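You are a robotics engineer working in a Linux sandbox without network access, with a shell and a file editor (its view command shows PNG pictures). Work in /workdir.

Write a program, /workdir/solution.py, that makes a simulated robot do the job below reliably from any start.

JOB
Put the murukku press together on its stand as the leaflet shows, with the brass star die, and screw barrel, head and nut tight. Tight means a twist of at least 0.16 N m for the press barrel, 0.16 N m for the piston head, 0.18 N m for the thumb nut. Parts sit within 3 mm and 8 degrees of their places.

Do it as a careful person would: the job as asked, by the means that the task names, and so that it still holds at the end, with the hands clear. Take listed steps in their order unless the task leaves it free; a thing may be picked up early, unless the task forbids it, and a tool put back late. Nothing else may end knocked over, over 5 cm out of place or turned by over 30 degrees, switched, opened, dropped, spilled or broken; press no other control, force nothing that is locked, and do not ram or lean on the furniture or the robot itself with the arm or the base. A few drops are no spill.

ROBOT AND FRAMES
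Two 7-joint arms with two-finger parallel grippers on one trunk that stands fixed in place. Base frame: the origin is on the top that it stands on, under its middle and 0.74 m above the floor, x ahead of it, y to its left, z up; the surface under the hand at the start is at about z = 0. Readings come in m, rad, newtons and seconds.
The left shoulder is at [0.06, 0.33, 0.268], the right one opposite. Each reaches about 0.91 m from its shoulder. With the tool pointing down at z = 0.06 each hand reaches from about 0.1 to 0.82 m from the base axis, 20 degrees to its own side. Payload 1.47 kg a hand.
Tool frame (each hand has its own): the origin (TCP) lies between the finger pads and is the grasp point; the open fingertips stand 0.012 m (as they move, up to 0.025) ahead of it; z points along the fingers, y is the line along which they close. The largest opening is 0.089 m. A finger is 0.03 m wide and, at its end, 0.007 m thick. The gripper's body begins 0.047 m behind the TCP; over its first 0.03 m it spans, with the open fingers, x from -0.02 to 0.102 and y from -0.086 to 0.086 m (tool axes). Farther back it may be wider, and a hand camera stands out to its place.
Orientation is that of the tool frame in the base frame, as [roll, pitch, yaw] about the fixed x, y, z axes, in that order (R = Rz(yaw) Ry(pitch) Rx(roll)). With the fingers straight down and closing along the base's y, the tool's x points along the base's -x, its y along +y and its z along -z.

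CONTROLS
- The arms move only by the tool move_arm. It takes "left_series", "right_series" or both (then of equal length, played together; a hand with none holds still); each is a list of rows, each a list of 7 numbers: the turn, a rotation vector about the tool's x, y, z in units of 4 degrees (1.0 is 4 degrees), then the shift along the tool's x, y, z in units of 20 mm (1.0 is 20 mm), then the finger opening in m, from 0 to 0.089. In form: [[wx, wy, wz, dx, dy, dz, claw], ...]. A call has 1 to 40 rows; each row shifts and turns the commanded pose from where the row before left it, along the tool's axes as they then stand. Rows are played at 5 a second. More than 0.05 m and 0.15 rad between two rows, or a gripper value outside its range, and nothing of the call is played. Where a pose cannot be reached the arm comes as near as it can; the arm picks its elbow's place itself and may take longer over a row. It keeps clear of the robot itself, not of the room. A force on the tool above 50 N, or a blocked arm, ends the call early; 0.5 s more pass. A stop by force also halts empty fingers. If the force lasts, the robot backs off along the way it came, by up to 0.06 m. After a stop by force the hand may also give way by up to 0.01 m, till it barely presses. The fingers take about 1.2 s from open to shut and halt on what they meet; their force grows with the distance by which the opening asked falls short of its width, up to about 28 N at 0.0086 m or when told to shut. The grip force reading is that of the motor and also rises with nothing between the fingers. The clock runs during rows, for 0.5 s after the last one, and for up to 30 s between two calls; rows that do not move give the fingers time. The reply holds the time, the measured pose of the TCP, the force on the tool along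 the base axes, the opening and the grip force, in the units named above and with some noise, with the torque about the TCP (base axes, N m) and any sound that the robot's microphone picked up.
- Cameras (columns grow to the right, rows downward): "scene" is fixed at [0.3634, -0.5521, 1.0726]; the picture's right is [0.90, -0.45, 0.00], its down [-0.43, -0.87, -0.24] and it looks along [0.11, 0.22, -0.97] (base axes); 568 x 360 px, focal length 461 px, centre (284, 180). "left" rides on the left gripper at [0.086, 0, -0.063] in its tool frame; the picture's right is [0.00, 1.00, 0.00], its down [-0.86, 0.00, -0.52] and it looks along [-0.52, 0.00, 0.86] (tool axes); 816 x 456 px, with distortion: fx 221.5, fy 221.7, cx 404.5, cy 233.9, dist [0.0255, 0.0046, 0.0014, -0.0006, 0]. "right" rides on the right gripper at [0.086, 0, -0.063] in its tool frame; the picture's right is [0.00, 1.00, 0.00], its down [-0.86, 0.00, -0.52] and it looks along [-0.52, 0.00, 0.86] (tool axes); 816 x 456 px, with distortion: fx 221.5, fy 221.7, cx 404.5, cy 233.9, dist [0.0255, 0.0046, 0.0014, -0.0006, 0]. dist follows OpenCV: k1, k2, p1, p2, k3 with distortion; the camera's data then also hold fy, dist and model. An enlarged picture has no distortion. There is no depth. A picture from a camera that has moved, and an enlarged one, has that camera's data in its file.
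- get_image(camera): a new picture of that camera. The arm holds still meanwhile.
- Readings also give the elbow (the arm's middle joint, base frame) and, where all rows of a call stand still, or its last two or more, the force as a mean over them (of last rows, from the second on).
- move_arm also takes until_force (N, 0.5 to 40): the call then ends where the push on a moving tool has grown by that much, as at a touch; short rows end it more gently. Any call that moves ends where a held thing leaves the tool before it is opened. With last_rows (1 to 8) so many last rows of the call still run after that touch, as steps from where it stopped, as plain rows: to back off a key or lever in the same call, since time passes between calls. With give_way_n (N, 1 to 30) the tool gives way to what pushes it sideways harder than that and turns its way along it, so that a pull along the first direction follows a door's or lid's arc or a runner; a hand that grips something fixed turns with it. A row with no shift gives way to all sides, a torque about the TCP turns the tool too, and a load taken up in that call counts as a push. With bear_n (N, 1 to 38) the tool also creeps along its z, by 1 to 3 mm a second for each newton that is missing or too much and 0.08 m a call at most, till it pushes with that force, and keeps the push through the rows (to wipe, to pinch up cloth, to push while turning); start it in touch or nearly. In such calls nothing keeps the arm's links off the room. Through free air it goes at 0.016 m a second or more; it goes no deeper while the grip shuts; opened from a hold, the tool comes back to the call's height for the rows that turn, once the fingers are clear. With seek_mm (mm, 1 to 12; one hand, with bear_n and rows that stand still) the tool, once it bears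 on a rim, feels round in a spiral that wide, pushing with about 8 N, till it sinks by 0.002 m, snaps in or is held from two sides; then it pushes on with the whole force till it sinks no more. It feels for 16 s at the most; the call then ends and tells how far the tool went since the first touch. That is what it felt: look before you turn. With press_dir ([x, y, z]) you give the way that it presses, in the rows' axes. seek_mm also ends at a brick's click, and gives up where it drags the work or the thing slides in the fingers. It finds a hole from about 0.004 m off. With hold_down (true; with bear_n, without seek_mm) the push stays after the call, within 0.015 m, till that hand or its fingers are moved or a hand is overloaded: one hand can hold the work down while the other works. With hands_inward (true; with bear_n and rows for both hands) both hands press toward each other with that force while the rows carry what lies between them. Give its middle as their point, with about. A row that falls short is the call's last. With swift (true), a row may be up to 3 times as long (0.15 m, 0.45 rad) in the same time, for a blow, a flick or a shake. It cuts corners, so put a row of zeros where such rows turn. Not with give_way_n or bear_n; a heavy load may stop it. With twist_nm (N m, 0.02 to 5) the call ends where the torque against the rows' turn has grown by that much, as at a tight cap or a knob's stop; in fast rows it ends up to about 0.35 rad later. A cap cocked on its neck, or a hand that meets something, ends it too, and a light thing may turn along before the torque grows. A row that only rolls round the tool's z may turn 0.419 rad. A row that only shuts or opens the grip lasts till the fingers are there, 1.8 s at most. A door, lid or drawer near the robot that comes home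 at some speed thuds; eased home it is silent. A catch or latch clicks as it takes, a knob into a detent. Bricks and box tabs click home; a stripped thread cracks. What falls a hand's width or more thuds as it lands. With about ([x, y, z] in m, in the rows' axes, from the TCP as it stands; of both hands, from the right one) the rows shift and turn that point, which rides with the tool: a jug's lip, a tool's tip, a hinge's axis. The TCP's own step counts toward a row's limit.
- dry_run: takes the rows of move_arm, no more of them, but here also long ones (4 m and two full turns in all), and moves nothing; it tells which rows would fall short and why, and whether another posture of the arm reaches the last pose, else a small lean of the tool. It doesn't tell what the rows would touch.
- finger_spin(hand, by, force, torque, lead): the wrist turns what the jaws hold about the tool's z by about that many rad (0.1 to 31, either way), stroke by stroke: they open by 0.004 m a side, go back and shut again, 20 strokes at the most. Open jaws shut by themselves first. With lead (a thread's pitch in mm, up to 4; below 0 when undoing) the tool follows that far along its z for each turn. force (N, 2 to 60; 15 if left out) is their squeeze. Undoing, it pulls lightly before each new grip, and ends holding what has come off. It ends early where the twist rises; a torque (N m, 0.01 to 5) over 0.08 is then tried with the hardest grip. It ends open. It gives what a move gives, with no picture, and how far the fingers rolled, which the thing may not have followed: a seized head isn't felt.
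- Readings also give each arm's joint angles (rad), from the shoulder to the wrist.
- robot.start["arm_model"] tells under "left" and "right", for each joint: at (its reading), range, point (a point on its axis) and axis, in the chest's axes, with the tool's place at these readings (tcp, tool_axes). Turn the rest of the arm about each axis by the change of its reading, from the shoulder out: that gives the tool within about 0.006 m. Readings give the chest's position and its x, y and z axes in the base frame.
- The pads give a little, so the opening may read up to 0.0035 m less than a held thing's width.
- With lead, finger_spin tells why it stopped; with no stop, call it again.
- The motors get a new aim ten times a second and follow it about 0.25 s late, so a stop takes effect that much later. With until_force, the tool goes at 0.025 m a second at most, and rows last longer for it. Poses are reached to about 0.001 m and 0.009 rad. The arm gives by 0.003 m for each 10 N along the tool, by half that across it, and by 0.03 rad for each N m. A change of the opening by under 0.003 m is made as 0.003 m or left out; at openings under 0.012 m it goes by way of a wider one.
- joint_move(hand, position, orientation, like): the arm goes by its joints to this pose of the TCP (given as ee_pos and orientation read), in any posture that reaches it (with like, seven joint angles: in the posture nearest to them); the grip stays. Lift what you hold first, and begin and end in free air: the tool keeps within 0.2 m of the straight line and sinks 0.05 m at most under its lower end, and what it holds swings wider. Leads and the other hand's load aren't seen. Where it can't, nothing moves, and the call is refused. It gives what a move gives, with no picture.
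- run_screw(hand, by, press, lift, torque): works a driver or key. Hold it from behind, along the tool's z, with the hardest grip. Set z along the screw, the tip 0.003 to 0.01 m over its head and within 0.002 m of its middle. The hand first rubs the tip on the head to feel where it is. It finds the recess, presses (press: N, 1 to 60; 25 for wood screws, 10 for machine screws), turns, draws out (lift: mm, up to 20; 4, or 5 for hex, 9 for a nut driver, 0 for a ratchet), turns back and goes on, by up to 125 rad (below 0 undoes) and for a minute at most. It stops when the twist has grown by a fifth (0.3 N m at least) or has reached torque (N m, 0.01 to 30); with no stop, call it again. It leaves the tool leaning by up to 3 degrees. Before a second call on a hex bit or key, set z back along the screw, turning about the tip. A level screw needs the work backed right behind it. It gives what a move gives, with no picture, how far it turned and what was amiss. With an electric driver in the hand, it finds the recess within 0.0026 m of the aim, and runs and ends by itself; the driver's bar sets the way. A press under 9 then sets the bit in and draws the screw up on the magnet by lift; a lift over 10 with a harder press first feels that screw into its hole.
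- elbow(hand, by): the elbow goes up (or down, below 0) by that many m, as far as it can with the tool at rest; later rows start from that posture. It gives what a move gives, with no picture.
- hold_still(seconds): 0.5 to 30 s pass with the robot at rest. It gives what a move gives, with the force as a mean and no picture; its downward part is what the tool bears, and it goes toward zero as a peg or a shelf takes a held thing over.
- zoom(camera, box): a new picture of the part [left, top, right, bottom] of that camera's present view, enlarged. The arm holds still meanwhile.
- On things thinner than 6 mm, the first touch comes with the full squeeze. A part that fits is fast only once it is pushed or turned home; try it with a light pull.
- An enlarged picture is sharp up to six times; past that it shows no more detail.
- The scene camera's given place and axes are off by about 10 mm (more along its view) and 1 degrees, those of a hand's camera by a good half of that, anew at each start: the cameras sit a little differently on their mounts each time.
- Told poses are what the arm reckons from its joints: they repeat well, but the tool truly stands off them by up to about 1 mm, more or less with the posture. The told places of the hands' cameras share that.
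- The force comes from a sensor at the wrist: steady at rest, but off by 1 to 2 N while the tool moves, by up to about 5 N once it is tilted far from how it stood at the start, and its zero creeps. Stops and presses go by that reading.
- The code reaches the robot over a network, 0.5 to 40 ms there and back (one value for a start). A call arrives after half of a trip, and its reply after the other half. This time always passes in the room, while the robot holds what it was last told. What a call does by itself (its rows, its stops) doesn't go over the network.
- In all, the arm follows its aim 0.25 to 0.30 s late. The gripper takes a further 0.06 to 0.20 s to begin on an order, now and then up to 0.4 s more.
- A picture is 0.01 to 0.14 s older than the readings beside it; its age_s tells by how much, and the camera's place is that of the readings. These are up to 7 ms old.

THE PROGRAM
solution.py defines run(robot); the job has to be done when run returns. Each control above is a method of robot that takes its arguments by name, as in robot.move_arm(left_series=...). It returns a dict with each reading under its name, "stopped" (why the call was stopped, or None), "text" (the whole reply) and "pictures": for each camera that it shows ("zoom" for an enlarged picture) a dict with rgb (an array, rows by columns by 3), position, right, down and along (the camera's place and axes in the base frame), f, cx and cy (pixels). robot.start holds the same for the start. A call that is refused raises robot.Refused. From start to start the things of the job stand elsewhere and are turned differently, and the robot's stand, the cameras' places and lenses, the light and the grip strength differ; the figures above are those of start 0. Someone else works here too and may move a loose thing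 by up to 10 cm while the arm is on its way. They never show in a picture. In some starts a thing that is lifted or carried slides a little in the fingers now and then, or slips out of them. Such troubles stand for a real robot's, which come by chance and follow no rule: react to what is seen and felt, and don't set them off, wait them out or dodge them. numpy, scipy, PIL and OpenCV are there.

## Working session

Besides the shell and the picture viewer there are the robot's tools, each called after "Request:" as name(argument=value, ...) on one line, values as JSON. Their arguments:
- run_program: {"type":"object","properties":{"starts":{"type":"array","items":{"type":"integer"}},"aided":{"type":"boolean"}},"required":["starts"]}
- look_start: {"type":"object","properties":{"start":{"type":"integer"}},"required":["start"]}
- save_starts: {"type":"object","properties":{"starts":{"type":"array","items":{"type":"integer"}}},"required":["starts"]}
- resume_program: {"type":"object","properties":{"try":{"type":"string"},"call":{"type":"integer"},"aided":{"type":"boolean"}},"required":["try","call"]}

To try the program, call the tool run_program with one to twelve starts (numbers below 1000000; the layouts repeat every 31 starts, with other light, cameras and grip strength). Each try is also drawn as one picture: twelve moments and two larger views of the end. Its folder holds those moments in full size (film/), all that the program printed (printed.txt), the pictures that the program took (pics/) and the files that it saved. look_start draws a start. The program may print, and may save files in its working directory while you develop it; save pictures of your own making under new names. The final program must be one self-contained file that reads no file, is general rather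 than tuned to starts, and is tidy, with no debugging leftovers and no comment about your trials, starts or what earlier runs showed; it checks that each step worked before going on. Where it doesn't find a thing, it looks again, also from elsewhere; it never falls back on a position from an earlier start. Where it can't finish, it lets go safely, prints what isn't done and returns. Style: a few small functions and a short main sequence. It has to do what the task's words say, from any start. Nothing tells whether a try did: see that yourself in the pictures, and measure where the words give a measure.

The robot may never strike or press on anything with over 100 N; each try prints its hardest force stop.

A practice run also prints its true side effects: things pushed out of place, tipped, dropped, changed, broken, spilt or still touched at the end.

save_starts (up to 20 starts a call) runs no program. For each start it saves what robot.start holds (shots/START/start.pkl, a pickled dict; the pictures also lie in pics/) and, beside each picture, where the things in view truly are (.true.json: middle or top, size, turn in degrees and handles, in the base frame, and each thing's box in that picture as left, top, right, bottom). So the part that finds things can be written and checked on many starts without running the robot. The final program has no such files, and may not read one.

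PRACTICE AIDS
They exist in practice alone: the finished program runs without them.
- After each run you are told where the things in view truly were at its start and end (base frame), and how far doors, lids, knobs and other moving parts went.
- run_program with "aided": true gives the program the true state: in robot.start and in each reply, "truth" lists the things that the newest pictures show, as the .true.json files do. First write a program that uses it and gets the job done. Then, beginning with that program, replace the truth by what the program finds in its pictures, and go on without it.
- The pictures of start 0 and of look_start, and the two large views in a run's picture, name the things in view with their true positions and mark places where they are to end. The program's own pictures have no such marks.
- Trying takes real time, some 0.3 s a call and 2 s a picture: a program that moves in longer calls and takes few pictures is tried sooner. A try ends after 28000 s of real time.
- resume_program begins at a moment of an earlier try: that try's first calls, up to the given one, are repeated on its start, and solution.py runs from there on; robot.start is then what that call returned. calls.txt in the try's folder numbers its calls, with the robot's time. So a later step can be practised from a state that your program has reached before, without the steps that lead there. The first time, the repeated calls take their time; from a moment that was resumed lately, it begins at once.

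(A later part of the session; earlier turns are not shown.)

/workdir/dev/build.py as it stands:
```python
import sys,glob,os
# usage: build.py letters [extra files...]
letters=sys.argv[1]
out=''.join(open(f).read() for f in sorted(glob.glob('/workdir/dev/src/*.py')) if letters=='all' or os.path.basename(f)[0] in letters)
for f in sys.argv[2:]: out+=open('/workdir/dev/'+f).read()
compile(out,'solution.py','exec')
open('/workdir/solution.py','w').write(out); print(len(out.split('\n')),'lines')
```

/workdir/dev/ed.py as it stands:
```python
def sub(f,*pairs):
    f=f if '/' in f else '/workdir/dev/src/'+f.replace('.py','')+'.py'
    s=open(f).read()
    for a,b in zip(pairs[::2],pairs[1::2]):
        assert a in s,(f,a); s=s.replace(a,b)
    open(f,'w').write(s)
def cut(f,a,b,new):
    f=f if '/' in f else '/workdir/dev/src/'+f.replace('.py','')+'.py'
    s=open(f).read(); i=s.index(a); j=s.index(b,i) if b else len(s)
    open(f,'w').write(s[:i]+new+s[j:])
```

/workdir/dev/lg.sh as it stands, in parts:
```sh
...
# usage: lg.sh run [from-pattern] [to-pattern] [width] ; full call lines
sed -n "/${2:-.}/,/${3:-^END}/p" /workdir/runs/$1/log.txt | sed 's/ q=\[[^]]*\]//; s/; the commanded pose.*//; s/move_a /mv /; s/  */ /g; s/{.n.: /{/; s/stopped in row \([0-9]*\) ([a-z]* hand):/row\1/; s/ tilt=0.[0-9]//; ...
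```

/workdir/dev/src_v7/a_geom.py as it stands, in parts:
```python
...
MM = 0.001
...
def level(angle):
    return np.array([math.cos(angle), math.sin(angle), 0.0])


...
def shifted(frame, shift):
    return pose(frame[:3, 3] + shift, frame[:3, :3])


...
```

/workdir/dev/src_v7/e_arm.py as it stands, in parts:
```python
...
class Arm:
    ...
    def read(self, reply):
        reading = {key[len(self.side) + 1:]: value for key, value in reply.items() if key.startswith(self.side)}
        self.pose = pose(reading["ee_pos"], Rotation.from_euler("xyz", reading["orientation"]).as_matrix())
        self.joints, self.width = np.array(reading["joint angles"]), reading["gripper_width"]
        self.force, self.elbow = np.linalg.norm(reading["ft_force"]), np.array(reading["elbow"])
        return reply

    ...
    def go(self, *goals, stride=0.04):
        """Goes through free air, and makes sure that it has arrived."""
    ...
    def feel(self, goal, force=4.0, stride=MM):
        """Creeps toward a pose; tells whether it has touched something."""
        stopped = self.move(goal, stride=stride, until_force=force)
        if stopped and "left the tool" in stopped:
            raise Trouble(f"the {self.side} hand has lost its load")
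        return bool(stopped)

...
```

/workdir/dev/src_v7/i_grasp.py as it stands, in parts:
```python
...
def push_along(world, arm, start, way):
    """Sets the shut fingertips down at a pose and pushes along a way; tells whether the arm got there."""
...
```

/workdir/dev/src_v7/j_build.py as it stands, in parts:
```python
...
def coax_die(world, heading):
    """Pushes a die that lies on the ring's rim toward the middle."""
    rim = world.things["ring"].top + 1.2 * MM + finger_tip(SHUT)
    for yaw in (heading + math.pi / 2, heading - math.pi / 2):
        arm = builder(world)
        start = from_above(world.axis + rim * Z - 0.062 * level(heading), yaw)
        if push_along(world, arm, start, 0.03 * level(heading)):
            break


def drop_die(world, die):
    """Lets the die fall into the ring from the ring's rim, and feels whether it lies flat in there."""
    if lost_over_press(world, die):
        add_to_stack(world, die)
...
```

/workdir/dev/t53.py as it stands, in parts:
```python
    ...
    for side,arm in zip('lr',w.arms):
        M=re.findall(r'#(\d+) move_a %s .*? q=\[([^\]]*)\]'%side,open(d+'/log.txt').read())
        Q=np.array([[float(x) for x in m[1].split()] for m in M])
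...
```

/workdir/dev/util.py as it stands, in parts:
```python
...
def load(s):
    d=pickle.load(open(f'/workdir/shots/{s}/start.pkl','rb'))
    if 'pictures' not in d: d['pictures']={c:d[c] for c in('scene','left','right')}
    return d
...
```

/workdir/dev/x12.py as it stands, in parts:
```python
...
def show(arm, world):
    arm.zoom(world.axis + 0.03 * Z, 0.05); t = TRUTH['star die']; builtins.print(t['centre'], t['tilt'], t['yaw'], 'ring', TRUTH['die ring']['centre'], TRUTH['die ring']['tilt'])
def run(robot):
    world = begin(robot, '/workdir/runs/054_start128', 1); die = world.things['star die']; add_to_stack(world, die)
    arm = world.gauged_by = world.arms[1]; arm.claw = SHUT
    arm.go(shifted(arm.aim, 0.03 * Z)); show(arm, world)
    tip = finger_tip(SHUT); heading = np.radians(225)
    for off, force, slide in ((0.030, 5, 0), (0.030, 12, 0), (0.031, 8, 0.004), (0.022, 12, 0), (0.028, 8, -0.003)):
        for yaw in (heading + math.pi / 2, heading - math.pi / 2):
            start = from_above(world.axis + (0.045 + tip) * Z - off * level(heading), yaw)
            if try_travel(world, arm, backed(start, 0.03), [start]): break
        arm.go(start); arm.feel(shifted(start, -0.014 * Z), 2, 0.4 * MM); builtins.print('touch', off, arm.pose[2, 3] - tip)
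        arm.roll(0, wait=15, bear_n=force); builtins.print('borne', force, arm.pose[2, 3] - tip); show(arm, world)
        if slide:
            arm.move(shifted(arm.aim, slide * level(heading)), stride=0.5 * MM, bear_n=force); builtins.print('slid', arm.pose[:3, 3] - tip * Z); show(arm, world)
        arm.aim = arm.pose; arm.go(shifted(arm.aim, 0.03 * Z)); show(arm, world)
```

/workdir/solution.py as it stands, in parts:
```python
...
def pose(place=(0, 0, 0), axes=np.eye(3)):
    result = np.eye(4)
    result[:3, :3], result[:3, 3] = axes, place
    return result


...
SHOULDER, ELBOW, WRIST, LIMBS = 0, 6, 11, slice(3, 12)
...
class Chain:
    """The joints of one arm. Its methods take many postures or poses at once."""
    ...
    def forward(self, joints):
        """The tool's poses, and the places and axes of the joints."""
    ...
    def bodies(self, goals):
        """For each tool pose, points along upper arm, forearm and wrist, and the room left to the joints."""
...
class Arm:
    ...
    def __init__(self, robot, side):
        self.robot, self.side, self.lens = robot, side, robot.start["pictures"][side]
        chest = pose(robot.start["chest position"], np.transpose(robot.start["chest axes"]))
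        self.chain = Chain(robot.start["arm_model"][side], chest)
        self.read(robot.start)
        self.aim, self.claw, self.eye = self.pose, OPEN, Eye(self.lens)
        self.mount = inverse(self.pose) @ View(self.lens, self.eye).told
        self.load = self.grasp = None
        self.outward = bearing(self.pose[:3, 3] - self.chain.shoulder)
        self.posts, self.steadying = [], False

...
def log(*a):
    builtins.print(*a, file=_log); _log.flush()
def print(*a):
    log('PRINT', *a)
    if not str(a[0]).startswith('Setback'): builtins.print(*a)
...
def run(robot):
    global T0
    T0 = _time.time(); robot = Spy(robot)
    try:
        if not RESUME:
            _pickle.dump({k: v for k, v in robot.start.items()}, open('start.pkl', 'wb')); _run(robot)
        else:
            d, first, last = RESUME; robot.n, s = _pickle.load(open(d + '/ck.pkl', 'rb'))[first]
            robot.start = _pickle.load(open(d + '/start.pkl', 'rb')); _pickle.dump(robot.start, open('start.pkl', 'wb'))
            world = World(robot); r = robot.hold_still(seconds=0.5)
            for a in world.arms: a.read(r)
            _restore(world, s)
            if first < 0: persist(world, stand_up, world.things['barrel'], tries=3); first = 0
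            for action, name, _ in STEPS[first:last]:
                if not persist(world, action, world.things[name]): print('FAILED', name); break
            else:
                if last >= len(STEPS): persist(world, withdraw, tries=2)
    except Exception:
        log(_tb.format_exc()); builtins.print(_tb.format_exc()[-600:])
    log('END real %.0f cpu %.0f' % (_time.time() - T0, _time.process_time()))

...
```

Request:
resume_program(try="054_start128", call=210, aided=true)

```text
start 128: the program ran to its end; ended at 443 s after 52 calls; force stops 0; side effects: none; picture: runs/057_start128/film.png
truly, at the start (base frame, m): press stand middle [0.188, 0.013, 0.011], turned 161.0 degrees; die ring middle [0.304, 0.222, 0.02], turned 103.0 degrees; star die middle [0.217, 0.343, 0.022], turned -94.0 degrees; crank middle [0.245, -0.198, 0.035], turned 75.0 degrees; washer middle [0.239, -0.34, 0.023], turned -91.0 degrees; press barrel middle [0.297, 0.42, 0.037], turned -82.0 degrees; piston head middle [0.317, -0.304, 0.04], turned 148.0 degrees; thumb nut middle [0.309, -0.402, 0.01], turned -40.0 degrees; murukku press leaflet middle [0.542, 0.029, 0.133], turned -93.0 degrees; crank board middle [0.295, -0.281, 0.011], turned -91.0 degrees; ribbon die middle [0.212, 0.263, 0.022], turned -94.0 degrees; die board middle [0.267, 0.339, 0.011], turned -94.0 degrees
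truly, at the end (base frame, m): press stand middle [0.188, 0.014, 0.011], turned 161.0 degrees; die ring middle [0.189, 0.015, 0.025], turned 96.0 degrees; star die middle [0.189, 0.016, 0.021], turned 3.0 degrees; crank middle [0.245, -0.198, 0.035], turned 75.0 degrees; washer middle [0.239, -0.34, 0.023], turned -91.0 degrees; press barrel middle [0.361, 0.09, 0.048], turned -172.0 degrees; piston head middle [0.317, -0.304, 0.04], turned 148.0 degrees; ribbon die middle [0.212, 0.263, 0.022], turned -94.0 degrees; die board middle [0.267, 0.339, 0.011], turned -94.0 degrees; murukku press leaflet middle [0.542, 0.029, 0.133], turned -93.0 degrees; crank board middle [0.295, -0.281, 0.011], turned -91.0 degrees; sev die middle [0.223, 0.423, 0.022], turned -94.0 degrees
[0.191, 0.016, 0.029] 21 0.0 ring [0.188, 0.013, 0.025] 0
touch 0.03 0.03854136013499786
borne 5 0.03814136013499786
[0.191, 0.016, 0.029] 19 1.0 ring [0.188, 0.014, 0.025] 0
[0.191, 0.016, 0.029] 20 1.0 ring [0.188, 0.014, 0.025] 0
touch 0.03 0.03824136013499786
borne 12 0.03254136013499786
[0.189, 0.015, 0.023] 4 2.0 ring [0.188, 0.015, 0.027] 4
[0.188, 0.015, 0.021] 0 2.0 ring [0.188, 0.015, 0.025] 0
touch 0.031 0.03304136013499786
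borne 8 0.03284136013499785
[0.189, 0.015, 0.021] 0 2.0 ring [0.188, 0.015, 0.025] 0
slid [0.2097 0.036  0.0329]
[0.189, 0.015, 0.021] 0 2.0 ring [0.188, 0.015, 0.025] 0
[0.189, 0.015, 0.021] 0 2.0 ring [0.188, 0.015, 0.025] 0
touch 0.022 0.032641360134997854
borne 12 0.03274136013499786
[0.189, 0.015, 0.021] 0 2.0 ring [0.188, 0.015, 0.025] 0
[0.189, 0.015, 0.021] 0 2.0 ring [0.188, 0.015, 0.025] 0
touch 0.028 0.03284136013499785
borne 8 0.032641360134997854
[0.189, 0.016, 0.021] 0 3.0 ring [0.189, 0.016, 0.025] 0
slid [0.2101 0.0364 0.0326]
[0.189, 0.016, 0.022] 2 3.0 ring [0.189, 0.016, 0.026] 2
[0.189, 0.016, 0.021] 0 3.0 ring [0.189, 0.015, 0.025] 0
```

```bash
cd /workdir; python - <<'EOF'
import sys; sys.path.insert(0, 'dev')
from ed import *
sub('j_build', '''    """Pushes a die that lies on the ring's rim toward the middle."""''',
 '''    """Pushes a die that lies on the ring's rim toward the middle, and presses its edge down in case it is wedged."""''',
 '''        if push_along(world, arm, start, 0.03 * level(heading)):
            break
''', '''        if push_along(world, arm, start, 0.03 * level(heading)):
            edge = shifted(start, 0.033 * level(heading))
            arm.go(shifted(edge, 0.012 * Z))
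            arm.feel(shifted(edge, -0.006 * Z), 13, 0.4 * MM)
            arm.go(shifted(edge, 0.03 * Z), stride=0.01)
            break
''')
s = open('dev/x12.py').read()
s = s[:s.index("    tip = finger_tip")] + '''    drop_die(world, die); show(arm, world)
'''
open('dev/x12.py', 'w').write(s)
EOF
python dev/build.py all spy.py x5.py x12.py
```

```text
2283 lines
```

Request:
resume_program(try="054_start128", call=210, aided=true)

```text
start 128: the program ran to its end; ended at 454 s after 43 calls; force stops 0; side effects: none; picture: runs/058_start128/film.png
truly, at the start (base frame, m): press stand middle [0.188, 0.013, 0.011], turned 161.0 degrees; die ring middle [0.304, 0.222, 0.02], turned 103.0 degrees; star die middle [0.217, 0.343, 0.022], turned -94.0 degrees; crank middle [0.245, -0.198, 0.035], turned 75.0 degrees; washer middle [0.239, -0.34, 0.023], turned -91.0 degrees; press barrel middle [0.297, 0.42, 0.037], turned -82.0 degrees; piston head middle [0.317, -0.304, 0.04], turned 148.0 degrees; thumb nut middle [0.309, -0.402, 0.01], turned -40.0 degrees; murukku press leaflet middle [0.542, 0.029, 0.133], turned -93.0 degrees; crank board middle [0.295, -0.281, 0.011], turned -91.0 degrees; ribbon die middle [0.212, 0.263, 0.022], turned -94.0 degrees; die board middle [0.267, 0.339, 0.011], turned -94.0 degrees
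truly, at the end (base frame, m): press stand middle [0.188, 0.013, 0.011], turned 161.0 degrees; die ring middle [0.188, 0.014, 0.025], turned 95.0 degrees; star die middle [0.187, 0.014, 0.021], turned 6.0 degrees; crank middle [0.245, -0.198, 0.035], turned 75.0 degrees; washer middle [0.239, -0.34, 0.023], turned -91.0 degrees; press barrel middle [0.361, 0.09, 0.048], turned -172.0 degrees; piston head middle [0.317, -0.304, 0.04], turned 148.0 degrees; thumb nut middle [0.309, -0.402, 0.01], turned -40.0 degrees; ribbon die middle [0.212, 0.263, 0.022], turned -94.0 degrees; crank board middle [0.295, -0.281, 0.011], turned -91.0 degrees; die board middle [0.267, 0.339, 0.011], turned -94.0 degrees; murukku press leaflet middle [0.542, 0.029, 0.133], turned -93.0 degrees; sev die middle [0.223, 0.423, 0.022], turned -94.0 degrees
[0.191, 0.016, 0.029] 21 0.0 ring [0.188, 0.013, 0.025] 0
[0.187, 0.014, 0.021] 0 6.0 ring [0.188, 0.014, 0.025] 0
```

```bash
cd /workdir; grep -n "feel_top\|coax\|until_force': 13" runs/058_start128/log.txt | cut -c1-250
```

```text
4:> feel_top
9:  = feel_top 0.0345 expected 0.0224
10:> coax_die
19:  #182 move_a r {'n': 40, 'until_force': 13} t=406 p=[0.1589 0.0138 0.0573] tilt=0.3 yaw=90 f=[-2.  -1.6  6.7] tq=[-0.05 -0.1  -0.03] w=0.0000 g=15 q=[-0.2 -0.8  1.6  2.6  1.1  0.9  2.1] 
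20:  #183 move_a r {'n': 5, 'until_force': 13} t=407 p=[0.1591 0.014  0.0572] tilt=0.3 yaw=90 f=[-3.4 -3.7 12.5] tq=[-0.08 -0.09 -0.04] w=0.0000 g=15 q=[-0.2 -0.8  1.6  2.6  1.1  0.9  2.1] 
23:> feel_top
28:  = feel_top 0.0323 expected 0.0224
29:> coax_die
37:  #199 move_a r {'n': 40, 'until_force': 13} t=444 p=[0.2177 0.0137 0.06  ] tilt=0.2 yaw=-90 f=[-1.   0.7  0.5] tq=[-0.09 -0.16 -0.02] w=0.0000 g=15 q=[-0.   0.1  1.1  2.6 -0.1  0.6 -0.4] stopped in row 33 (right hand): FORCE; the commanded pose n
40:> feel_top
45:  = feel_top 0.0225 expected 0.0224
```

```bash
cd /workdir; cat runs/054_start125/printed.txt | tail -20; grep -n "STEP\|TROUBLE\|DROP\|inject" runs/054_start125/log.txt | cut -c1-200
```

```text
Not done: nut screwed on
68:==== STEP -1 call 67
95:DROPPED barrel from [0.6789 0.2715 0.1403] true [0.68, 0.269, 0.037] tilt 90 yaw -172.0 stand [0.342, 0.236, 0.011]
96:< TROUBLE in put_down : the left arm was stopped: the held thing left the tool 87
138:==== STEP 0 ring in the stand call 117 real 287 cpu 61
166:< TROUBLE in pick ring : the left arm was stopped: stopped in row 4 (left hand): the held thing left the tool; the commanded pose is now the measured one
201:DROPPED ring from [0.5522 0.2527 0.0777] true [0.611, 0.235, 0.02] tilt 0 yaw -133.0 stand [0.342, 0.236, 0.011]
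254:==== STEP 1 star die in the ring call 197 real 391 cpu 72
295:==== STEP 2 barrel screwed in call 226 real 429 cpu 78
386:==== STEP 3 head screwed on call 304 real 561 cpu 81
431:DROPPED head from [ 0.2126 -0.0891  0.1396] true [0.205, -0.106, 0.04] tilt 84 yaw -12.0 stand [0.343, 0.236, 0.011]
432:< TROUBLE in put_down : the left arm was stopped: the held thing left the tool 343
508:< TROUBLE in pick head : the left arm was stopped: stopped in row 4 (left hand): the held thing left the tool; the commanded pose is now the measured one
645:==== STEP 4 crank on the square call 499 real 858 cpu 107
679:DROPPED crank from [0.2738 0.2232 0.1905] true [0.314, 0.156, 0.01] tilt 88 yaw -28.0 stand [0.345, 0.236, 0.011]
807:==== STEP 5 washer on the stud call 610 real 1031 cpu 136
879:==== STEP 6 nut screwed on call 646 real 1090 cpu 142
907:< TROUBLE in pick nut : the left arm was stopped: stopped in row 4 (left hand): the held thing left the tool; the commanded pose is now the measured one
980:< TROUBLE in pick nut : the left arm was stopped: stopped in row 4 (left hand): the held thing left the tool; the commanded pose is now the measured one
1017:< TROUBLE in search nut : the left arm was stopped: stopped in row 5 (left hand): the arm was blocked (arm near the other arm); the commanded pose is now the measured one
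1091:< TROUBLE in pick nut : the left arm was stopped: stopped in row 35 (left hand): the arm was blocked (upper arm on something outside); the commanded pose is now the measured one
1100:< TROUBLE in inspect nut : the left arm was stopped: stopped in row 3 (left hand): the arm was blocked (forearm on something outside); the commanded pose is now the measured one
1135:< TROUBLE in pick nut : the left arm was stopped: stopped in row 28 (left hand): the arm was blocked (upper arm on something outside); the commanded pose is now the measured one
1144:< TROUBLE in inspect nut : the left arm was stopped: stopped in row 3 (left hand): the arm was blocked (forearm on something outside); the commanded pose is now the measured one
1181:< TROUBLE in pick nut : the left arm was stopped: stopped in row 2 (left hand): the arm was blocked (forearm on something outside); the commanded pose is now the measured one
1327:< TROUBLE in put_down : no room to put the nut down
1409:< TROUBLE in put_down : no room to put the nut down
1496:< TROUBLE in pick nut : the left arm was stopped: stopped in row 4 (left hand): the held thing left the tool; the commanded pose is now the measured one
1539:< TROUBLE in put_down : the left arm was stopped: stopped in row 5 (left hand): the held thing left the tool; the commanded pose is now the measured one
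1600:< TROUBLE in pick nut : the left arm was stopped: stopped in row 5 (left hand): the held thing left the tool; the commanded pose is now the measured one
1636:DROPPED nut from [0.3282 0.1042 0.1365] true [0.356, 0.083, 0.007] tilt 0 yaw 160.0 stand [0.345, 0.236, 0.011]
1682:DROPPED nut from [0.2977 0.2104 0.1794] true [0.262, 0.236, 0.014] tilt 90 yaw 36.0 stand [0.345, 0.236, 0.011]
1808:DROPPED nut from [0.3828 0.0708 0.1449] true [0.402, 0.053, 0.007] tilt 180 yaw 16.0 stand [0.345, 0.236, 0.011]
```

```bash
cd /workdir; sed -n 975,1185p runs/054_start125/log.txt | grep -v " dry \|zoom\|get_image" | sed 's/move_a //; s/tq=\[[^]]*\]//; s/; the commanded pose.*//' | cut -c1-235
```

```text
  #727 l {'n': 1} t=1256 p=[ 0.0375 -0.1681  0.0443] tilt=60.1 yaw=165 f=[ 0.2  0.3 -0.1]  w=0.0356 g=0 q=[ 1.   1.2  1.2  2.  -1.8  2.1  2.6] stops so far: 1, the hardest at 50 N
  #728 l {'n': 13, 'until_force': 6} t=1259 p=[ 0.071  -0.1779  0.0318] tilt=60.1 yaw=165 f=[ 0.3  0.1 -0.3]  w=0.0356 g=0 q=[ 1.   1.2  1.2  2.  -1.9  2.   2.6] stops so far: 1, the hardest at 50 N
  #729 l {'n': 24, 'until_force': 2} t=1262 p=[ 0.0719 -0.1774  0.0254] tilt=60.1 yaw=165 f=[0.6 0.3 0.5]  w=0.0356 g=0 q=[ 1.   1.2  1.2  2.  -1.9  2.   2.6] stops so far: 1, the hardest at 50 N | stopped in row 15 (left hand): FORCE
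  #730 l {'n': 1} t=1264 p=[ 0.0717 -0.1775  0.0256] tilt=60.1 yaw=165 f=[-0.3 -0.4  1.2]  w=0.0281 g=28 q=[ 1.   1.2  1.2  2.  -1.9  2.   2.6] stops so far: 1, the hardest at 50 N
  #731 l {'n': 4} t=1265 p=[ 0.0711 -0.1775  0.0635] tilt=60.1 yaw=164 f=[ 0.4  0.3 -0.1]  w=0.0000 g=9 q=[ 0.9  1.1  1.2  2.  -1.8  2.   2.6] stops so far: 1, the hardest at 50 N | stopped in row 4 (left hand): the held thing left the
< TROUBLE in pick nut : the left arm was stopped: stopped in row 4 (left hand): the held thing left the tool
PRINT Setback: the left arm was stopped: stopped in row 4 (left hand): the held thing left the tool
> recover
  #732 l {'n': 1} t=1266 p=[ 0.0712 -0.1775  0.0634] tilt=60.1 yaw=164 f=[ 0.1  0.3 -0.2]  w=0.0000 g=23 q=[ 0.9  1.1  1.2  2.  -1.8  2.   2.6] stops so far: 1, the hardest at 50 N
  #733 l {'n': 1} t=1267 p=[ 0.0712 -0.1775  0.0634] tilt=60.1 yaw=164 f=[ 0.4  0.1 -0.2]  w=0.0360 g=0 q=[ 0.9  1.1  1.2  2.  -1.8  2.   2.6] stops so far: 1, the hardest at 50 N
  #734 l {'n': 5} t=1269 p=[ 0.0123 -0.1607  0.0991] tilt=60.1 yaw=164 f=[ 0.5  0.1 -0.2]  w=0.0360 g=0 q=[ 1.1  1.1  1.3  2.  -1.7  2.1  2.6] stops so far: 1, the hardest at 50 N
> search nut
  #754 elbow r {'by': 0.3} t=1276 p=[ 0.0526 -0.0799  0.5501] tilt=0.1 yaw=-88 f=[ 0.1 -0.8 -1.3]  w=0.0888 g=0 q=[ 1.  -0.5  0.3  1.5  0.2  2.1 -0.2] right hand out of reach, approached as far as the arm can: row 1 | stops so far: 1, 
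  #755 r {'n': 1} t=1277 p=[ 0.0526 -0.0799  0.5501] tilt=0.1 yaw=-88 f=[ 0.1 -0.7 -1.4]  w=0.0888 g=0 q=[ 1.  -0.5  0.3  1.5  0.2  2.1 -0.2] stops so far: 1, the hardest at 50 N
  #756 r {'n': 1} t=1278 p=[ 0.0526 -0.0799  0.5501] tilt=0.1 yaw=-88 f=[ 0.1 -0.7 -1.4]  w=0.0888 g=0 q=[ 1.  -0.5  0.3  1.5  0.2  2.1 -0.2] stops so far: 1, the hardest at 50 N
  #757 elbow r {'by': 0.3} t=1279 p=[ 0.0526 -0.0799  0.5501] tilt=0.1 yaw=-88 f=[ 0.2 -0.8 -1.1]  w=0.0888 g=0 q=[ 1.  -0.5  0.3  1.5  0.2  2.1 -0.2] right hand out of reach, approached as far as the arm can: row 1 | stops so far: 1, 
  #758 r {'n': 1} t=1280 p=[ 0.0526 -0.0799  0.5501] tilt=0.1 yaw=-88 f=[ 0.3 -0.7 -1.3]  w=0.0888 g=0 q=[ 1.  -0.5  0.3  1.5  0.2  2.1 -0.2] stops so far: 1, the hardest at 50 N
  #759 r {'n': 3} t=1281 p=[ 0.1185 -0.1098  0.5497] tilt=0.2 yaw=-105 f=[ 0.3 -0.7 -1.1]  w=0.0888 g=0 q=[ 0.9 -0.5  0.2  1.5  0.1  2.1 -0.2] stops so far: 1, the hardest at 50 N
  #760 elbow r {'by': 0.3} t=1282 p=[ 0.1187 -0.1093  0.5497] tilt=0.1 yaw=-105 f=[ 0.  -0.9 -1.2]  w=0.0888 g=0 q=[ 0.9 -0.5  0.2  1.5  0.1  2.1 -0.2] right hand out of reach, approached as far as the arm can: row 1 | stops so far: 1,
  #761 r {'n': 1} t=1283 p=[ 0.1189 -0.1094  0.5508] tilt=0.6 yaw=-105 f=[ 0.2 -0.8 -1.1]  w=0.0888 g=0 q=[ 0.9 -0.5  0.2  1.5  0.1  2.1 -0.2] stops so far: 1, the hardest at 50 N
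  #762 r {'n': 3} t=1284 p=[ 0.1849 -0.1395  0.5504] tilt=0.7 yaw=-123 f=[ 0.3 -0.6 -1.2]  w=0.0888 g=0 q=[ 0.8 -0.5  0.1  1.5  0.1  2.1 -0.1] stops so far: 1, the hardest at 50 N
  #763 r {'n': 3} t=1285 p=[ 0.2507 -0.1693  0.5505] tilt=0.1 yaw=-140 f=[ 0.2 -0.8 -1.1]  w=0.0888 g=0 q=[ 0.7 -0.5  0.   1.5  0.   2.1 -0. ] stops so far: 1, the hardest at 50 N
  #764 r {'n': 1} t=1286 p=[ 0.2502 -0.1691  0.5504] tilt=0.1 yaw=-140 f=[ 0.1 -0.7 -1.2]  w=0.0888 g=0 q=[ 0.7 -0.5  0.   1.5  0.   2.1 -0. ] stops so far: 1, the hardest at 50 N
  #766 l {'n': 26} t=1290 p=[ 0.0109 -0.1606  0.212 ] tilt=60.1 yaw=164 f=[-0.6  0.  -0.5]  w=0.0888 g=1 q=[ 1.   0.9  1.5  2.  -1.6  2.2  2.4] stops so far: 2, the hardest at 50 N | stopped in row 5 (left hand): the arm was blocked (a
< TROUBLE in search nut : the left arm was stopped: stopped in row 5 (left hand): the arm was blocked (arm near the other arm)
PRINT Setback: the left arm was stopped: stopped in row 5 (left hand): the arm was blocked (arm near the other arm)
> recover
  #767 l {'n': 1} t=1291 p=[ 0.013  -0.1608  0.2097] tilt=60.1 yaw=164 f=[ 0.3  0.2 -0.2]  w=0.0888 g=0 q=[ 1.   0.9  1.5  2.  -1.6  2.2  2.4] stops so far: 2, the hardest at 50 N
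  #768 l {'n': 4} t=1292 p=[-0.0156 -0.1524  0.2259] tilt=60.1 yaw=164 f=[0.3 0.2 0. ]  w=0.0888 g=0 q=[ 1.   0.9  1.5  1.9 -1.6  2.2  2.5] left hand out of reach, approached as far as the arm can: row 3 (row 3: the arm would meet the 
> search nut
  #772 r {'n': 1} t=1295 p=[ 0.2504 -0.1689  0.5505] tilt=0.1 yaw=-140 f=[ 0.1 -0.7 -1.2]  w=0.0888 g=0 q=[ 0.7 -0.5  0.   1.5  0.   2.1 -0. ] stops so far: 2, the hardest at 50 N
  #773 r {'n': 2} t=1296 p=[ 0.205  -0.1352  0.5498] tilt=0.1 yaw=-127 f=[ 0.1 -0.5 -1.6]  w=0.0888 g=0 q=[ 0.7 -0.5  0.1  1.5  0.   2.1 -0.1] stops so far: 2, the hardest at 50 N
  #774 r {'n': 2} t=1297 p=[ 0.1612 -0.1012  0.5497] tilt=0.1 yaw=-114 f=[ 0.5 -0.5 -1.3]  w=0.0888 g=0 q=[ 0.8 -0.5  0.2  1.5  0.1  2.1 -0.1] stops so far: 2, the hardest at 50 N
  #775 r {'n': 1} t=1298 p=[ 0.1616 -0.1015  0.5496] tilt=0.1 yaw=-114 f=[ 0.5 -0.8 -1.3]  w=0.0888 g=0 q=[ 0.8 -0.5  0.2  1.5  0.1  2.1 -0.1] stops so far: 2, the hardest at 50 N
  #781 r {'n': 1} t=1300 p=[ 0.1616 -0.1015  0.5496] tilt=0.1 yaw=-114 f=[ 0.4 -0.7 -1.1]  w=0.0888 g=0 q=[ 0.8 -0.5  0.2  1.5  0.1  2.1 -0.1] stops so far: 2, the hardest at 50 N
  #782 r {'n': 2} t=1301 p=[ 0.2066 -0.1353  0.5495] tilt=0.2 yaw=-127 f=[ 0.1 -0.8 -1.7]  w=0.0888 g=0 q=[ 0.7 -0.5  0.1  1.5  0.1  2.1 -0.1] stops so far: 2, the hardest at 50 N
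  #783 r {'n': 2} t=1302 p=[ 0.2509 -0.1685  0.5501] tilt=0.3 yaw=-140 f=[ 0.1 -0.3 -1. ]  w=0.0888 g=0 q=[ 0.7 -0.4  0.   1.5  0.   2.1 -0. ] stops so far: 2, the hardest at 50 N
  #784 r {'n': 1} t=1303 p=[ 0.2508 -0.1682  0.5499] tilt=0.1 yaw=-139 f=[ 0.2 -0.2 -1.2]  w=0.0888 g=0 q=[ 0.7 -0.4  0.   1.5  0.   2.1 -0. ] stops so far: 2, the hardest at 50 N
  #786 l {'n': 28} t=1311 p=[0.1879 0.0128 0.2699] tilt=0.2 yaw=-120 f=[-0.1 -0.1 -0.3]  w=0.0888 g=0 q=[-0.7  0.9  2.2  2.3 -0.7  1.5  2.9] stops so far: 2, the hardest at 50 N
  #796 r {'n': 1} t=1313 p=[ 0.2508 -0.1682  0.55  ] tilt=0.1 yaw=-139 f=[ 0.1 -0.3 -1.2]  w=0.0888 g=0 q=[ 0.7 -0.4  0.   1.5  0.   2.1 -0. ] stops so far: 2, the hardest at 50 N
  #797 r {'n': 3} t=1314 p=[ 0.184  -0.1387  0.5502] tilt=0.1 yaw=-122 f=[ 0.2 -0.9 -1.4]  w=0.0888 g=0 q=[ 0.7 -0.5  0.1  1.5  0.1  2.1 -0.1] stops so far: 2, the hardest at 50 N
  #798 r {'n': 3} t=1315 p=[ 0.1177 -0.1094  0.5502] tilt=0.2 yaw=-105 f=[-0.2 -0.4 -1. ]  w=0.0888 g=0 q=[ 0.9 -0.5  0.2  1.5  0.1  2.1 -0.2] stops so far: 2, the hardest at 50 N
  #799 elbow r {'by': 0.3} t=1316 p=[ 0.1182 -0.1095  0.5502] tilt=0.1 yaw=-105 f=[ 0.  -0.4 -0.9]  w=0.0888 g=0 q=[ 0.9 -0.5  0.2  1.5  0.1  2.1 -0.2] right hand out of reach, approached as far as the arm can: row 1 | stops so far: 2,
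  #800 r {'n': 1} t=1317 p=[ 0.1181 -0.1095  0.5502] tilt=0.1 yaw=-105 f=[ 0.  -0.4 -1.1]  w=0.0888 g=0 q=[ 0.9 -0.5  0.2  1.5  0.1  2.1 -0.2] stops so far: 2, the hardest at 50 N
  #801 r {'n': 3} t=1318 p=[ 0.0515 -0.0796  0.55  ] tilt=0.1 yaw=-88 f=[ 0.2 -0.4 -1.1]  w=0.0888 g=0 q=[ 1.  -0.5  0.3  1.5  0.2  2.1 -0.3] stops so far: 2, the hardest at 50 N
  #802 elbow r {'by': 0.3} t=1319 p=[ 0.052  -0.0799  0.5502] tilt=0.1 yaw=-88 f=[ 0.1 -0.6 -1.4]  w=0.0888 g=0 q=[ 1.5 -0.5  0.1  1.5  0.   2.1 -0.1] right hand out of reach, approached as far as the arm can: row 1 | stops so far: 2, 
  #803 r {'n': 1} t=1320 p=[ 0.0521 -0.08    0.5502] tilt=0.0 yaw=-88 f=[ 0.  -0.5 -1.2]  w=0.0888 g=0 q=[ 1.5 -0.5  0.1  1.5  0.   2.1 -0.1] stops so far: 2, the hardest at 50 N
  #804 r {'n': 1} t=1321 p=[ 0.0521 -0.08    0.5502] tilt=0.0 yaw=-88 f=[ 0.  -0.6 -1.1]  w=0.0888 g=0 q=[ 1.5 -0.5  0.1  1.5  0.   2.1 -0.1] stops so far: 2, the hardest at 50 N
  #806 l {'n': 18} t=1325 p=[ 0.2228 -0.2166  0.2701] tilt=0.2 yaw=165 f=[ 0.3  0.  -0.4]  w=0.0888 g=0 q=[ 0.4  0.9  1.6  1.4 -0.9  1.7  1.6] stops so far: 2, the hardest at 50 N
  = identify nut True [ 0.0853 -0.1797  0.007 ] tilt 0.0 true [0.084, -0.18, 0.007] tilt 180 yaw -99.0
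  = choose_plan nut left True
> inspect nut left
> calibrate left
  #809 l {'n': 12} t=1330 p=[ 0.1285 -0.1538  0.1401] tilt=0.1 yaw=-150 f=[ 0.1 -0.4  0. ]  w=0.0888 g=0 q=[ 0.2  0.9  1.5  2.  -1.   1.3  2.6] stops so far: 2, the hardest at 50 N
  #826 l {'n': 17} t=1339 p=[ 0.2309 -0.2176  0.1392] tilt=0.4 yaw=165 f=[ 0.1 -0.2 -0.4]  w=0.0888 g=0 q=[ 0.3  1.1  1.5  1.6 -1.1  1.5  1.6] stops so far: 2, the hardest at 50 N
  #827 l {'n': 1} t=1339 p=[ 0.2301 -0.219   0.1405] tilt=0.4 yaw=165 f=[ 0.4 -0.1 -0.3]  w=0.0888 g=0 q=[ 0.3  1.1  1.5  1.6 -1.1  1.5  1.6] stops so far: 2, the hardest at 50 N
  = identify nut True [ 0.0864 -0.1803  0.007 ] tilt 0.0 true [0.084, -0.18, 0.007] tilt 180 yaw -99.0
  = inspect nut True [ 0.0864 -0.1803  0.007 ] tilt 180.0 true [0.084, -0.18, 0.007] tilt 180 yaw -99.0
  = choose_plan nut left False
> pick nut left
  #836 l {'n': 40} t=1352 p=[ 0.1491 -0.1397  0.3868] tilt=59.7 yaw=39 f=[-0.5 -0.2 -0.4]  w=0.0364 g=0 q=[ 0.1  1.8  2.3  1.7 -0.8  1.6 -0. ] the left upper arm leant on something, up to 47 N | hardest press of base, trunk or arm so f
< TROUBLE in pick nut : the left arm was stopped: stopped in row 35 (left hand): the arm was blocked (upper arm on something outside)
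PRINT Setback: the left arm was stopped: stopped in row 35 (left hand): the arm was blocked (upper arm on something outside)
> recover
  #837 l {'n': 1} t=1353 p=[ 0.1489 -0.1398  0.3868] tilt=59.8 yaw=39 f=[-0.6 -0.2 -0.4]  w=0.0364 g=0 q=[ 0.1  1.8  2.3  1.7 -0.8  1.6 -0. ] the left upper arm leant on something, up to 8 N | hardest press of base, trunk or arm so far
  #838 l {'n': 4} t=1355 p=[ 0.1912 -0.1275  0.4108] tilt=59.8 yaw=39 f=[-0.7  0.  -0.7]  w=0.0364 g=0 q=[ 0.1  1.7  2.3  1.6 -0.7  1.7 -0.1] the left upper arm leant on something, up to 7 N | hardest press of base, trunk or arm so far
  = choose_plan nut left False
> inspect nut left
> calibrate left
  #840 l {'n': 35} t=1357 p=[ 0.1814 -0.1007  0.4163] tilt=58.8 yaw=39 f=[-0.5 -0.1 -0.6]  w=0.0860 g=0 q=[ 0.1  1.7  2.3  1.7 -0.7  1.7 -0. ] the left forearm leant on something, up to 42 N | hardest press of base, trunk or arm so far
< TROUBLE in inspect nut : the left arm was stopped: stopped in row 3 (left hand): the arm was blocked (forearm on something outside)
PRINT Setback: the left arm was stopped: stopped in row 3 (left hand): the arm was blocked (forearm on something outside)
> recover
  #841 l {'n': 1} t=1358 p=[ 0.1813 -0.1007  0.4162] tilt=58.8 yaw=39 f=[-0.4 -0.1 -0.5]  w=0.0884 g=0 q=[ 0.1  1.7  2.3  1.7 -0.7  1.7 -0. ] the left forearm leant on something, up to 15 N | hardest press of base, trunk or arm so far:
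  #842 l {'n': 4} t=1359 p=[ 0.2226 -0.0897  0.441 ] tilt=59.1 yaw=39 f=[-0.7 -0.1 -0.4]  w=0.0884 g=0 q=[ 0.1  1.6  2.4  1.6 -0.7  1.8 -0.1] the left forearm leant on something, up to 13 N | hardest press of base, trunk or arm so far:
  = choose_plan nut left False
> inspect nut left
> calibrate left
  #844 l {'n': 32} t=1368 p=[ 0.1279 -0.1547  0.1389] tilt=0.3 yaw=-150 f=[ 0.3  0.1 -0.5]  w=0.0884 g=0 q=[ 0.2  1.1  1.6  2.  -1.1  1.4  2.7] hardest press of base, trunk or arm so far: 47 N | stops so far: 4, the hardest at 50 N
  #845 l {'n': 1} t=1368 p=[ 0.1302 -0.1546  0.1399] tilt=0.3 yaw=-150 f=[ 0.1  0.  -0.4]  w=0.0884 g=0 q=[ 0.2  1.1  1.6  2.  -1.1  1.4  2.7] hardest press of base, trunk or arm so far: 47 N | stops so far: 4, the hardest at 50 N
  #862 l {'n': 13} t=1379 p=[ 0.2994 -0.2368  0.1401] tilt=0.4 yaw=165 f=[ 0.3 -0.1 -0.3]  w=0.0884 g=0 q=[ 0.3  1.2  1.5  1.4 -1.2  1.6  1.5] hardest press of base, trunk or arm so far: 47 N | stops so far: 4, the hardest at 50 N
  = identify nut True [ 0.0865 -0.1802  0.007 ] tilt 0.0 true [0.084, -0.18, 0.007] tilt 180 yaw -99.0
  = inspect nut True [ 0.0865 -0.1802  0.007 ] tilt 180.0 true [0.084, -0.18, 0.007] tilt 180 yaw -99.0
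  = choose_plan nut left False
> pick nut left
  #868 l {'n': 40} t=1390 p=[ 0.1796 -0.0831  0.225 ] tilt=55.4 yaw=52 f=[-0.5 -0.1 -0.7]  w=0.0360 g=0 q=[ 0.1  1.6  1.9  1.5 -0.6  2.  -0.1] the left upper arm leant on something, up to 42 N | hardest press of base, trunk or arm so f
< TROUBLE in pick nut : the left arm was stopped: stopped in row 28 (left hand): the arm was blocked (upper arm on something outside)
PRINT Setback: the left arm was stopped: stopped in row 28 (left hand): the arm was blocked (upper arm on something outside)
> recover
  #869 l {'n': 1} t=1391 p=[ 0.1796 -0.0831  0.2251] tilt=55.4 yaw=52 f=[-0.7 -0.2 -0.4]  w=0.0360 g=0 q=[ 0.1  1.6  1.9  1.5 -0.6  2.  -0.1] hardest press of base, trunk or arm so far: 47 N | stops so far: 5, the hardest at 50 N
  #870 l {'n': 4} t=1392 p=[ 0.2177 -0.0983  0.2535] tilt=55.4 yaw=52 f=[-0.4 -0.2 -0.7]  w=0.0360 g=0 q=[ 0.2  1.5  1.9  1.3 -0.6  2.1 -0.1] hardest press of base, trunk or arm so far: 47 N | stops so far: 5, the hardest at 50 N
  = choose_plan nut left False
> inspect nut left
> calibrate left
  #872 l {'n': 33} t=1395 p=[ 0.207  -0.0688  0.2565] tilt=54.4 yaw=53 f=[-0.5 -0.4 -0.6]  w=0.0884 g=0 q=[ 0.1  1.5  1.9  1.5 -0.5  2.1 -0.1] the left forearm leant on something, up to 46 N | hardest press of base, trunk or arm so far
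< TROUBLE in inspect nut : the left arm was stopped: stopped in row 3 (left hand): the arm was blocked (forearm on something outside)
PRINT Setback: the left arm was stopped: stopped in row 3 (left hand): the arm was blocked (forearm on something outside)
> recover
  #873 l {'n': 1} t=1396 p=[ 0.207  -0.0688  0.2564] tilt=54.4 yaw=53 f=[-0.7 -0.2 -0.8]  w=0.0884 g=0 q=[ 0.1  1.5  1.9  1.5 -0.5  2.  -0.1] hardest press of base, trunk or arm so far: 47 N | stops so far: 6, the hardest at 50 N
  #874 l {'n': 4} t=1397 p=[ 0.2443 -0.0839  0.2858] tilt=54.4 yaw=53 f=[-0.7 -0.3 -0.8]  w=0.0884 g=0 q=[ 0.2  1.4  1.9  1.2 -0.5  2.2 -0.2] hardest press of base, trunk or arm so far: 47 N | stops so far: 6, the hardest at 50 N
  = choose_plan nut left False
> inspect nut left
> calibrate left
  #876 l {'n': 33} t=1406 p=[ 0.1295 -0.1549  0.1408] tilt=0.2 yaw=-150 f=[ 0.4 -0.8 -0.4]  w=0.0884 g=0 q=[ 0.3  0.5  1.3  2.1 -0.6  1.   2.4] hardest press of base, trunk or arm so far: 47 N | stops so far: 6, the hardest at 50 N
  #893 l {'n': 11} t=1413 p=[ 0.1129 -0.0832  0.1395] tilt=0.3 yaw=-105 f=[-0.1  0.  -0.5]  w=0.0884 g=0 q=[ 0.2 -0.2  1.3  2.4  0.2  0.8  2.6] hardest press of base, trunk or arm so far: 47 N | stops so far: 6, the hardest at 50 N
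  = identify nut True [ 0.0859 -0.179   0.007 ] tilt 0.0 true [0.084, -0.18, 0.007] tilt 180 yaw -99.0
  = inspect nut True [ 0.0859 -0.179   0.007 ] tilt 180.0 true [0.084, -0.18, 0.007] tilt 180 yaw -99.0
  = choose_plan nut left False
> pick nut left
  #901 l {'n': 40} t=1426 p=[ 0.1665 -0.1271  0.0735] tilt=56.7 yaw=50 f=[-0.9 -0.2 -0.3]  w=0.0356 g=0 q=[-0.3  1.4  1.3  2.3 -0.5  0.7 -0.8] the left forearm leant on something, up to 46 N | hardest press of base, trunk or arm so far
  #902 l {'n': 7} t=1427 p=[ 0.1681 -0.1278  0.0747] tilt=56.4 yaw=50 f=[-0.5 -0.2 -0.5]  w=0.0356 g=0 q=[-0.3  1.4  1.3  2.3 -0.5  0.6 -0.8] the left forearm leant on something, up to 79 N | hardest press of base, trunk or arm so far:
< TROUBLE in pick nut : the left arm was stopped: stopped in row 2 (left hand): the arm was blocked (forearm on something outside)
PRINT Setback: the left arm was stopped: stopped in row 2 (left hand): the arm was blocked (forearm on something outside)
> recover
  #903 l {'n': 1} t=1428 p=[ 0.1683 -0.1279  0.0747] tilt=56.4 yaw=50 f=[-0.7  0.  -0.6]  w=0.0356 g=0 q=[-0.3  1.4  1.3  2.3 -0.5  0.6 -0.8] the left forearm leant on something, up to 11 N | hardest press of base, trunk or arm so far:
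  #904 l {'n': 4} t=1429 p=[ 0.2027 -0.1059  0.1019] tilt=56.5 yaw=50 f=[-0.8 -0.3 -0.5]  w=0.0356 g=0 q=[-0.4  1.3  1.4  2.3 -0.5  0.8 -0.9] the left forearm leant on something, up to 11 N | hardest press of base, trunk or arm so far:
```

View /workdir/runs/054_start125/film.png

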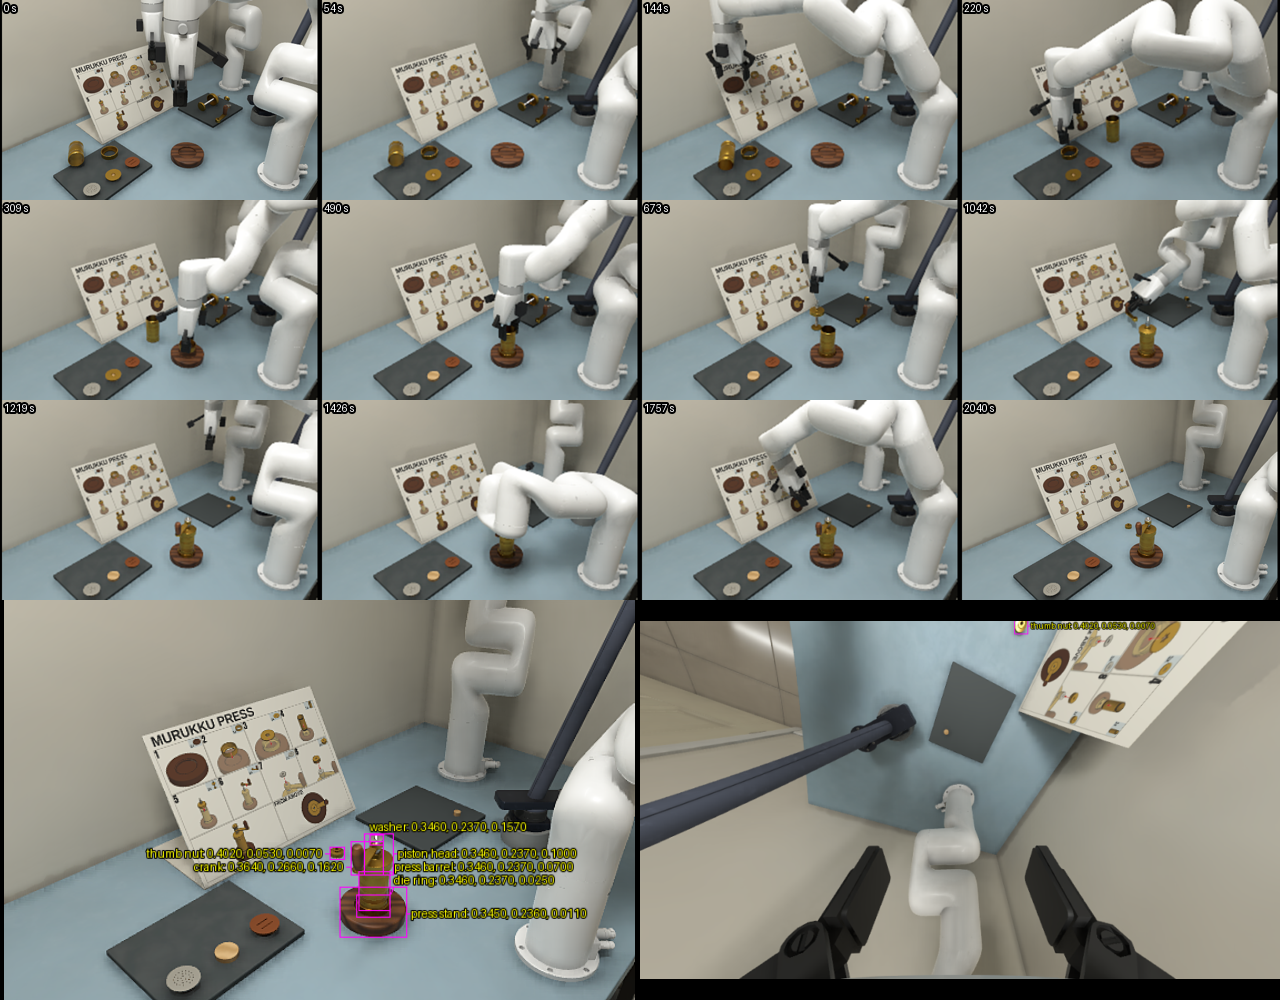

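```bash
cd /workdir; python dev/build.py all >/dev/null; cat > dev/t59.py <<'EOF'
import sys, glob, re, pickle, numpy as np
sys.path.insert(0, '.')
from solution import *
np.set_printoptions(precision=2, suppress=True, linewidth=200)
for f in sorted(glob.glob('runs/0[45][46]_*/log.txt')):
    try: start = pickle.load(open(f.replace('log.txt', 'start.pkl'), 'rb'))
    except Exception: continue
    chest = pose(start["chest position"], np.transpose(start["chest axes"]))
    out = []
    for side in ('left', 'right'):
        ch = Chain(start['arm_model'][side], chest)
        rows = [(int(m.group(1)), np.array(m.group(2).split(), float)) for m in re.finditer(r'#(\d+) move_a %s .*? q=\[([^\]]*)\]' % side[0], open(f).read())]
        if not rows: continue
        q = np.array([r[1] for r in rows]); fr, piv, _ = ch.forward(q)
        top = ch.bodies(fr)[0][:, ELBOW]; sunk = top[:, 2] - piv[:, 3, 2]; aside = np.linalg.norm(top - piv[:, 3], axis=1)
        out.append('%s sunk %s aside %s lowest %.2f at #%d' % (side[0], np.percentile(sunk, (50, 90, 100)), np.percentile(aside, (50, 90, 100)), piv[:, 3, 2].min(), rows[np.argmax(sunk)][0]))
    print(f.split('/')[1], 'lifts', open(f).read().count(' elbow '), ' | '.join(out))
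EOF
python dev/t59.py
```

```text
046_start111 lifts 10 l sunk [0.01 0.05 0.16] aside [0.08 0.17 0.32] lowest 0.36 at #103 | r sunk [0.02 0.11 0.11] aside [0.09 0.21 0.26] lowest 0.38 at #513
046_start112 lifts 2 l sunk [0.   0.01 0.03] aside [0.05 0.08 0.17] lowest 0.39 at #10 | r sunk [0.   0.   0.14] aside [0.01 0.04 0.32] lowest 0.33 at #4
046_start121 lifts 1 l sunk [0.05 0.1  0.15] aside [0.21 0.24 0.3 ] lowest 0.41 at #582 | r sunk [0.   0.01 0.12] aside [0.02 0.07 0.27] lowest 0.39 at #4
046_start122 lifts 0 l sunk [0.   0.01 0.02] aside [0.05 0.09 0.11] lowest 0.51 at #553 | r sunk [0.   0.01 0.09] aside [0.01 0.06 0.24] lowest 0.34 at #9
046_start143 lifts 0 l sunk [0.   0.   0.01] aside [0.02 0.05 0.05] lowest 0.38 at #46 | r sunk [0.   0.   0.08] aside [0.   0.04 0.25] lowest 0.30 at #4
046_start174 lifts 0 l sunk [0.   0.01 0.05] aside [0.02 0.1  0.22] lowest 0.38 at #59 | r sunk [0.  0.  0.1] aside [0.   0.04 0.28] lowest 0.33 at #4
054_start124 lifts 5 l sunk [0.   0.01 0.04] aside [0.03 0.13 0.21] lowest 0.51 at #20 | r sunk [0.   0.   0.08] aside [0.   0.05 0.23] lowest 0.33 at #4
054_start125 lifts 21 l sunk [0.01 0.07 0.31] aside [0.06 0.19 0.38] lowest 0.24 at #836 | r sunk [0.   0.   0.01] aside [0.04 0.11 0.18] lowest 0.46 at #310
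054_start127 lifts 107 l sunk [0.   0.06 0.3 ] aside [0.05 0.19 0.54] lowest 0.17 at #1228 | r sunk [0.   0.03 0.14] aside [0.04 0.11 0.28] lowest 0.39 at #523
054_start128 lifts 5 l sunk [0.   0.01 0.03] aside [0.03 0.08 0.15] lowest 0.47 at #122 | r sunk [0.01 0.1  0.15] aside [0.09 0.25 0.3 ] lowest 0.37 at #134
054_start129 lifts 9 l sunk [0.   0.01 0.06] aside [0.02 0.09 0.31] lowest 0.38 at #18 | r sunk [0.   0.02 0.07] aside [0.02 0.11 0.21] lowest 0.42 at #1096
054_start130 lifts 14 l sunk [0.   0.01 0.01] aside [0.03 0.06 0.12] lowest 0.39 at #20 | r sunk [0.   0.01 0.1 ] aside [0.   0.06 0.24] lowest 0.38 at #4
054_start144 lifts 53 l sunk [0.   0.04 0.2 ] aside [0.03 0.14 0.3 ] lowest 0.30 at #1889 | r sunk [0.   0.   0.01] aside [0.03 0.05 0.12] lowest 0.38 at #41
054_start152 lifts 12 l sunk [0.   0.   0.05] aside [0.02 0.07 0.22] lowest 0.39 at #11 | r sunk [0.   0.04 0.29] aside [0.02 0.15 0.4 ] lowest 0.26 at #104
```

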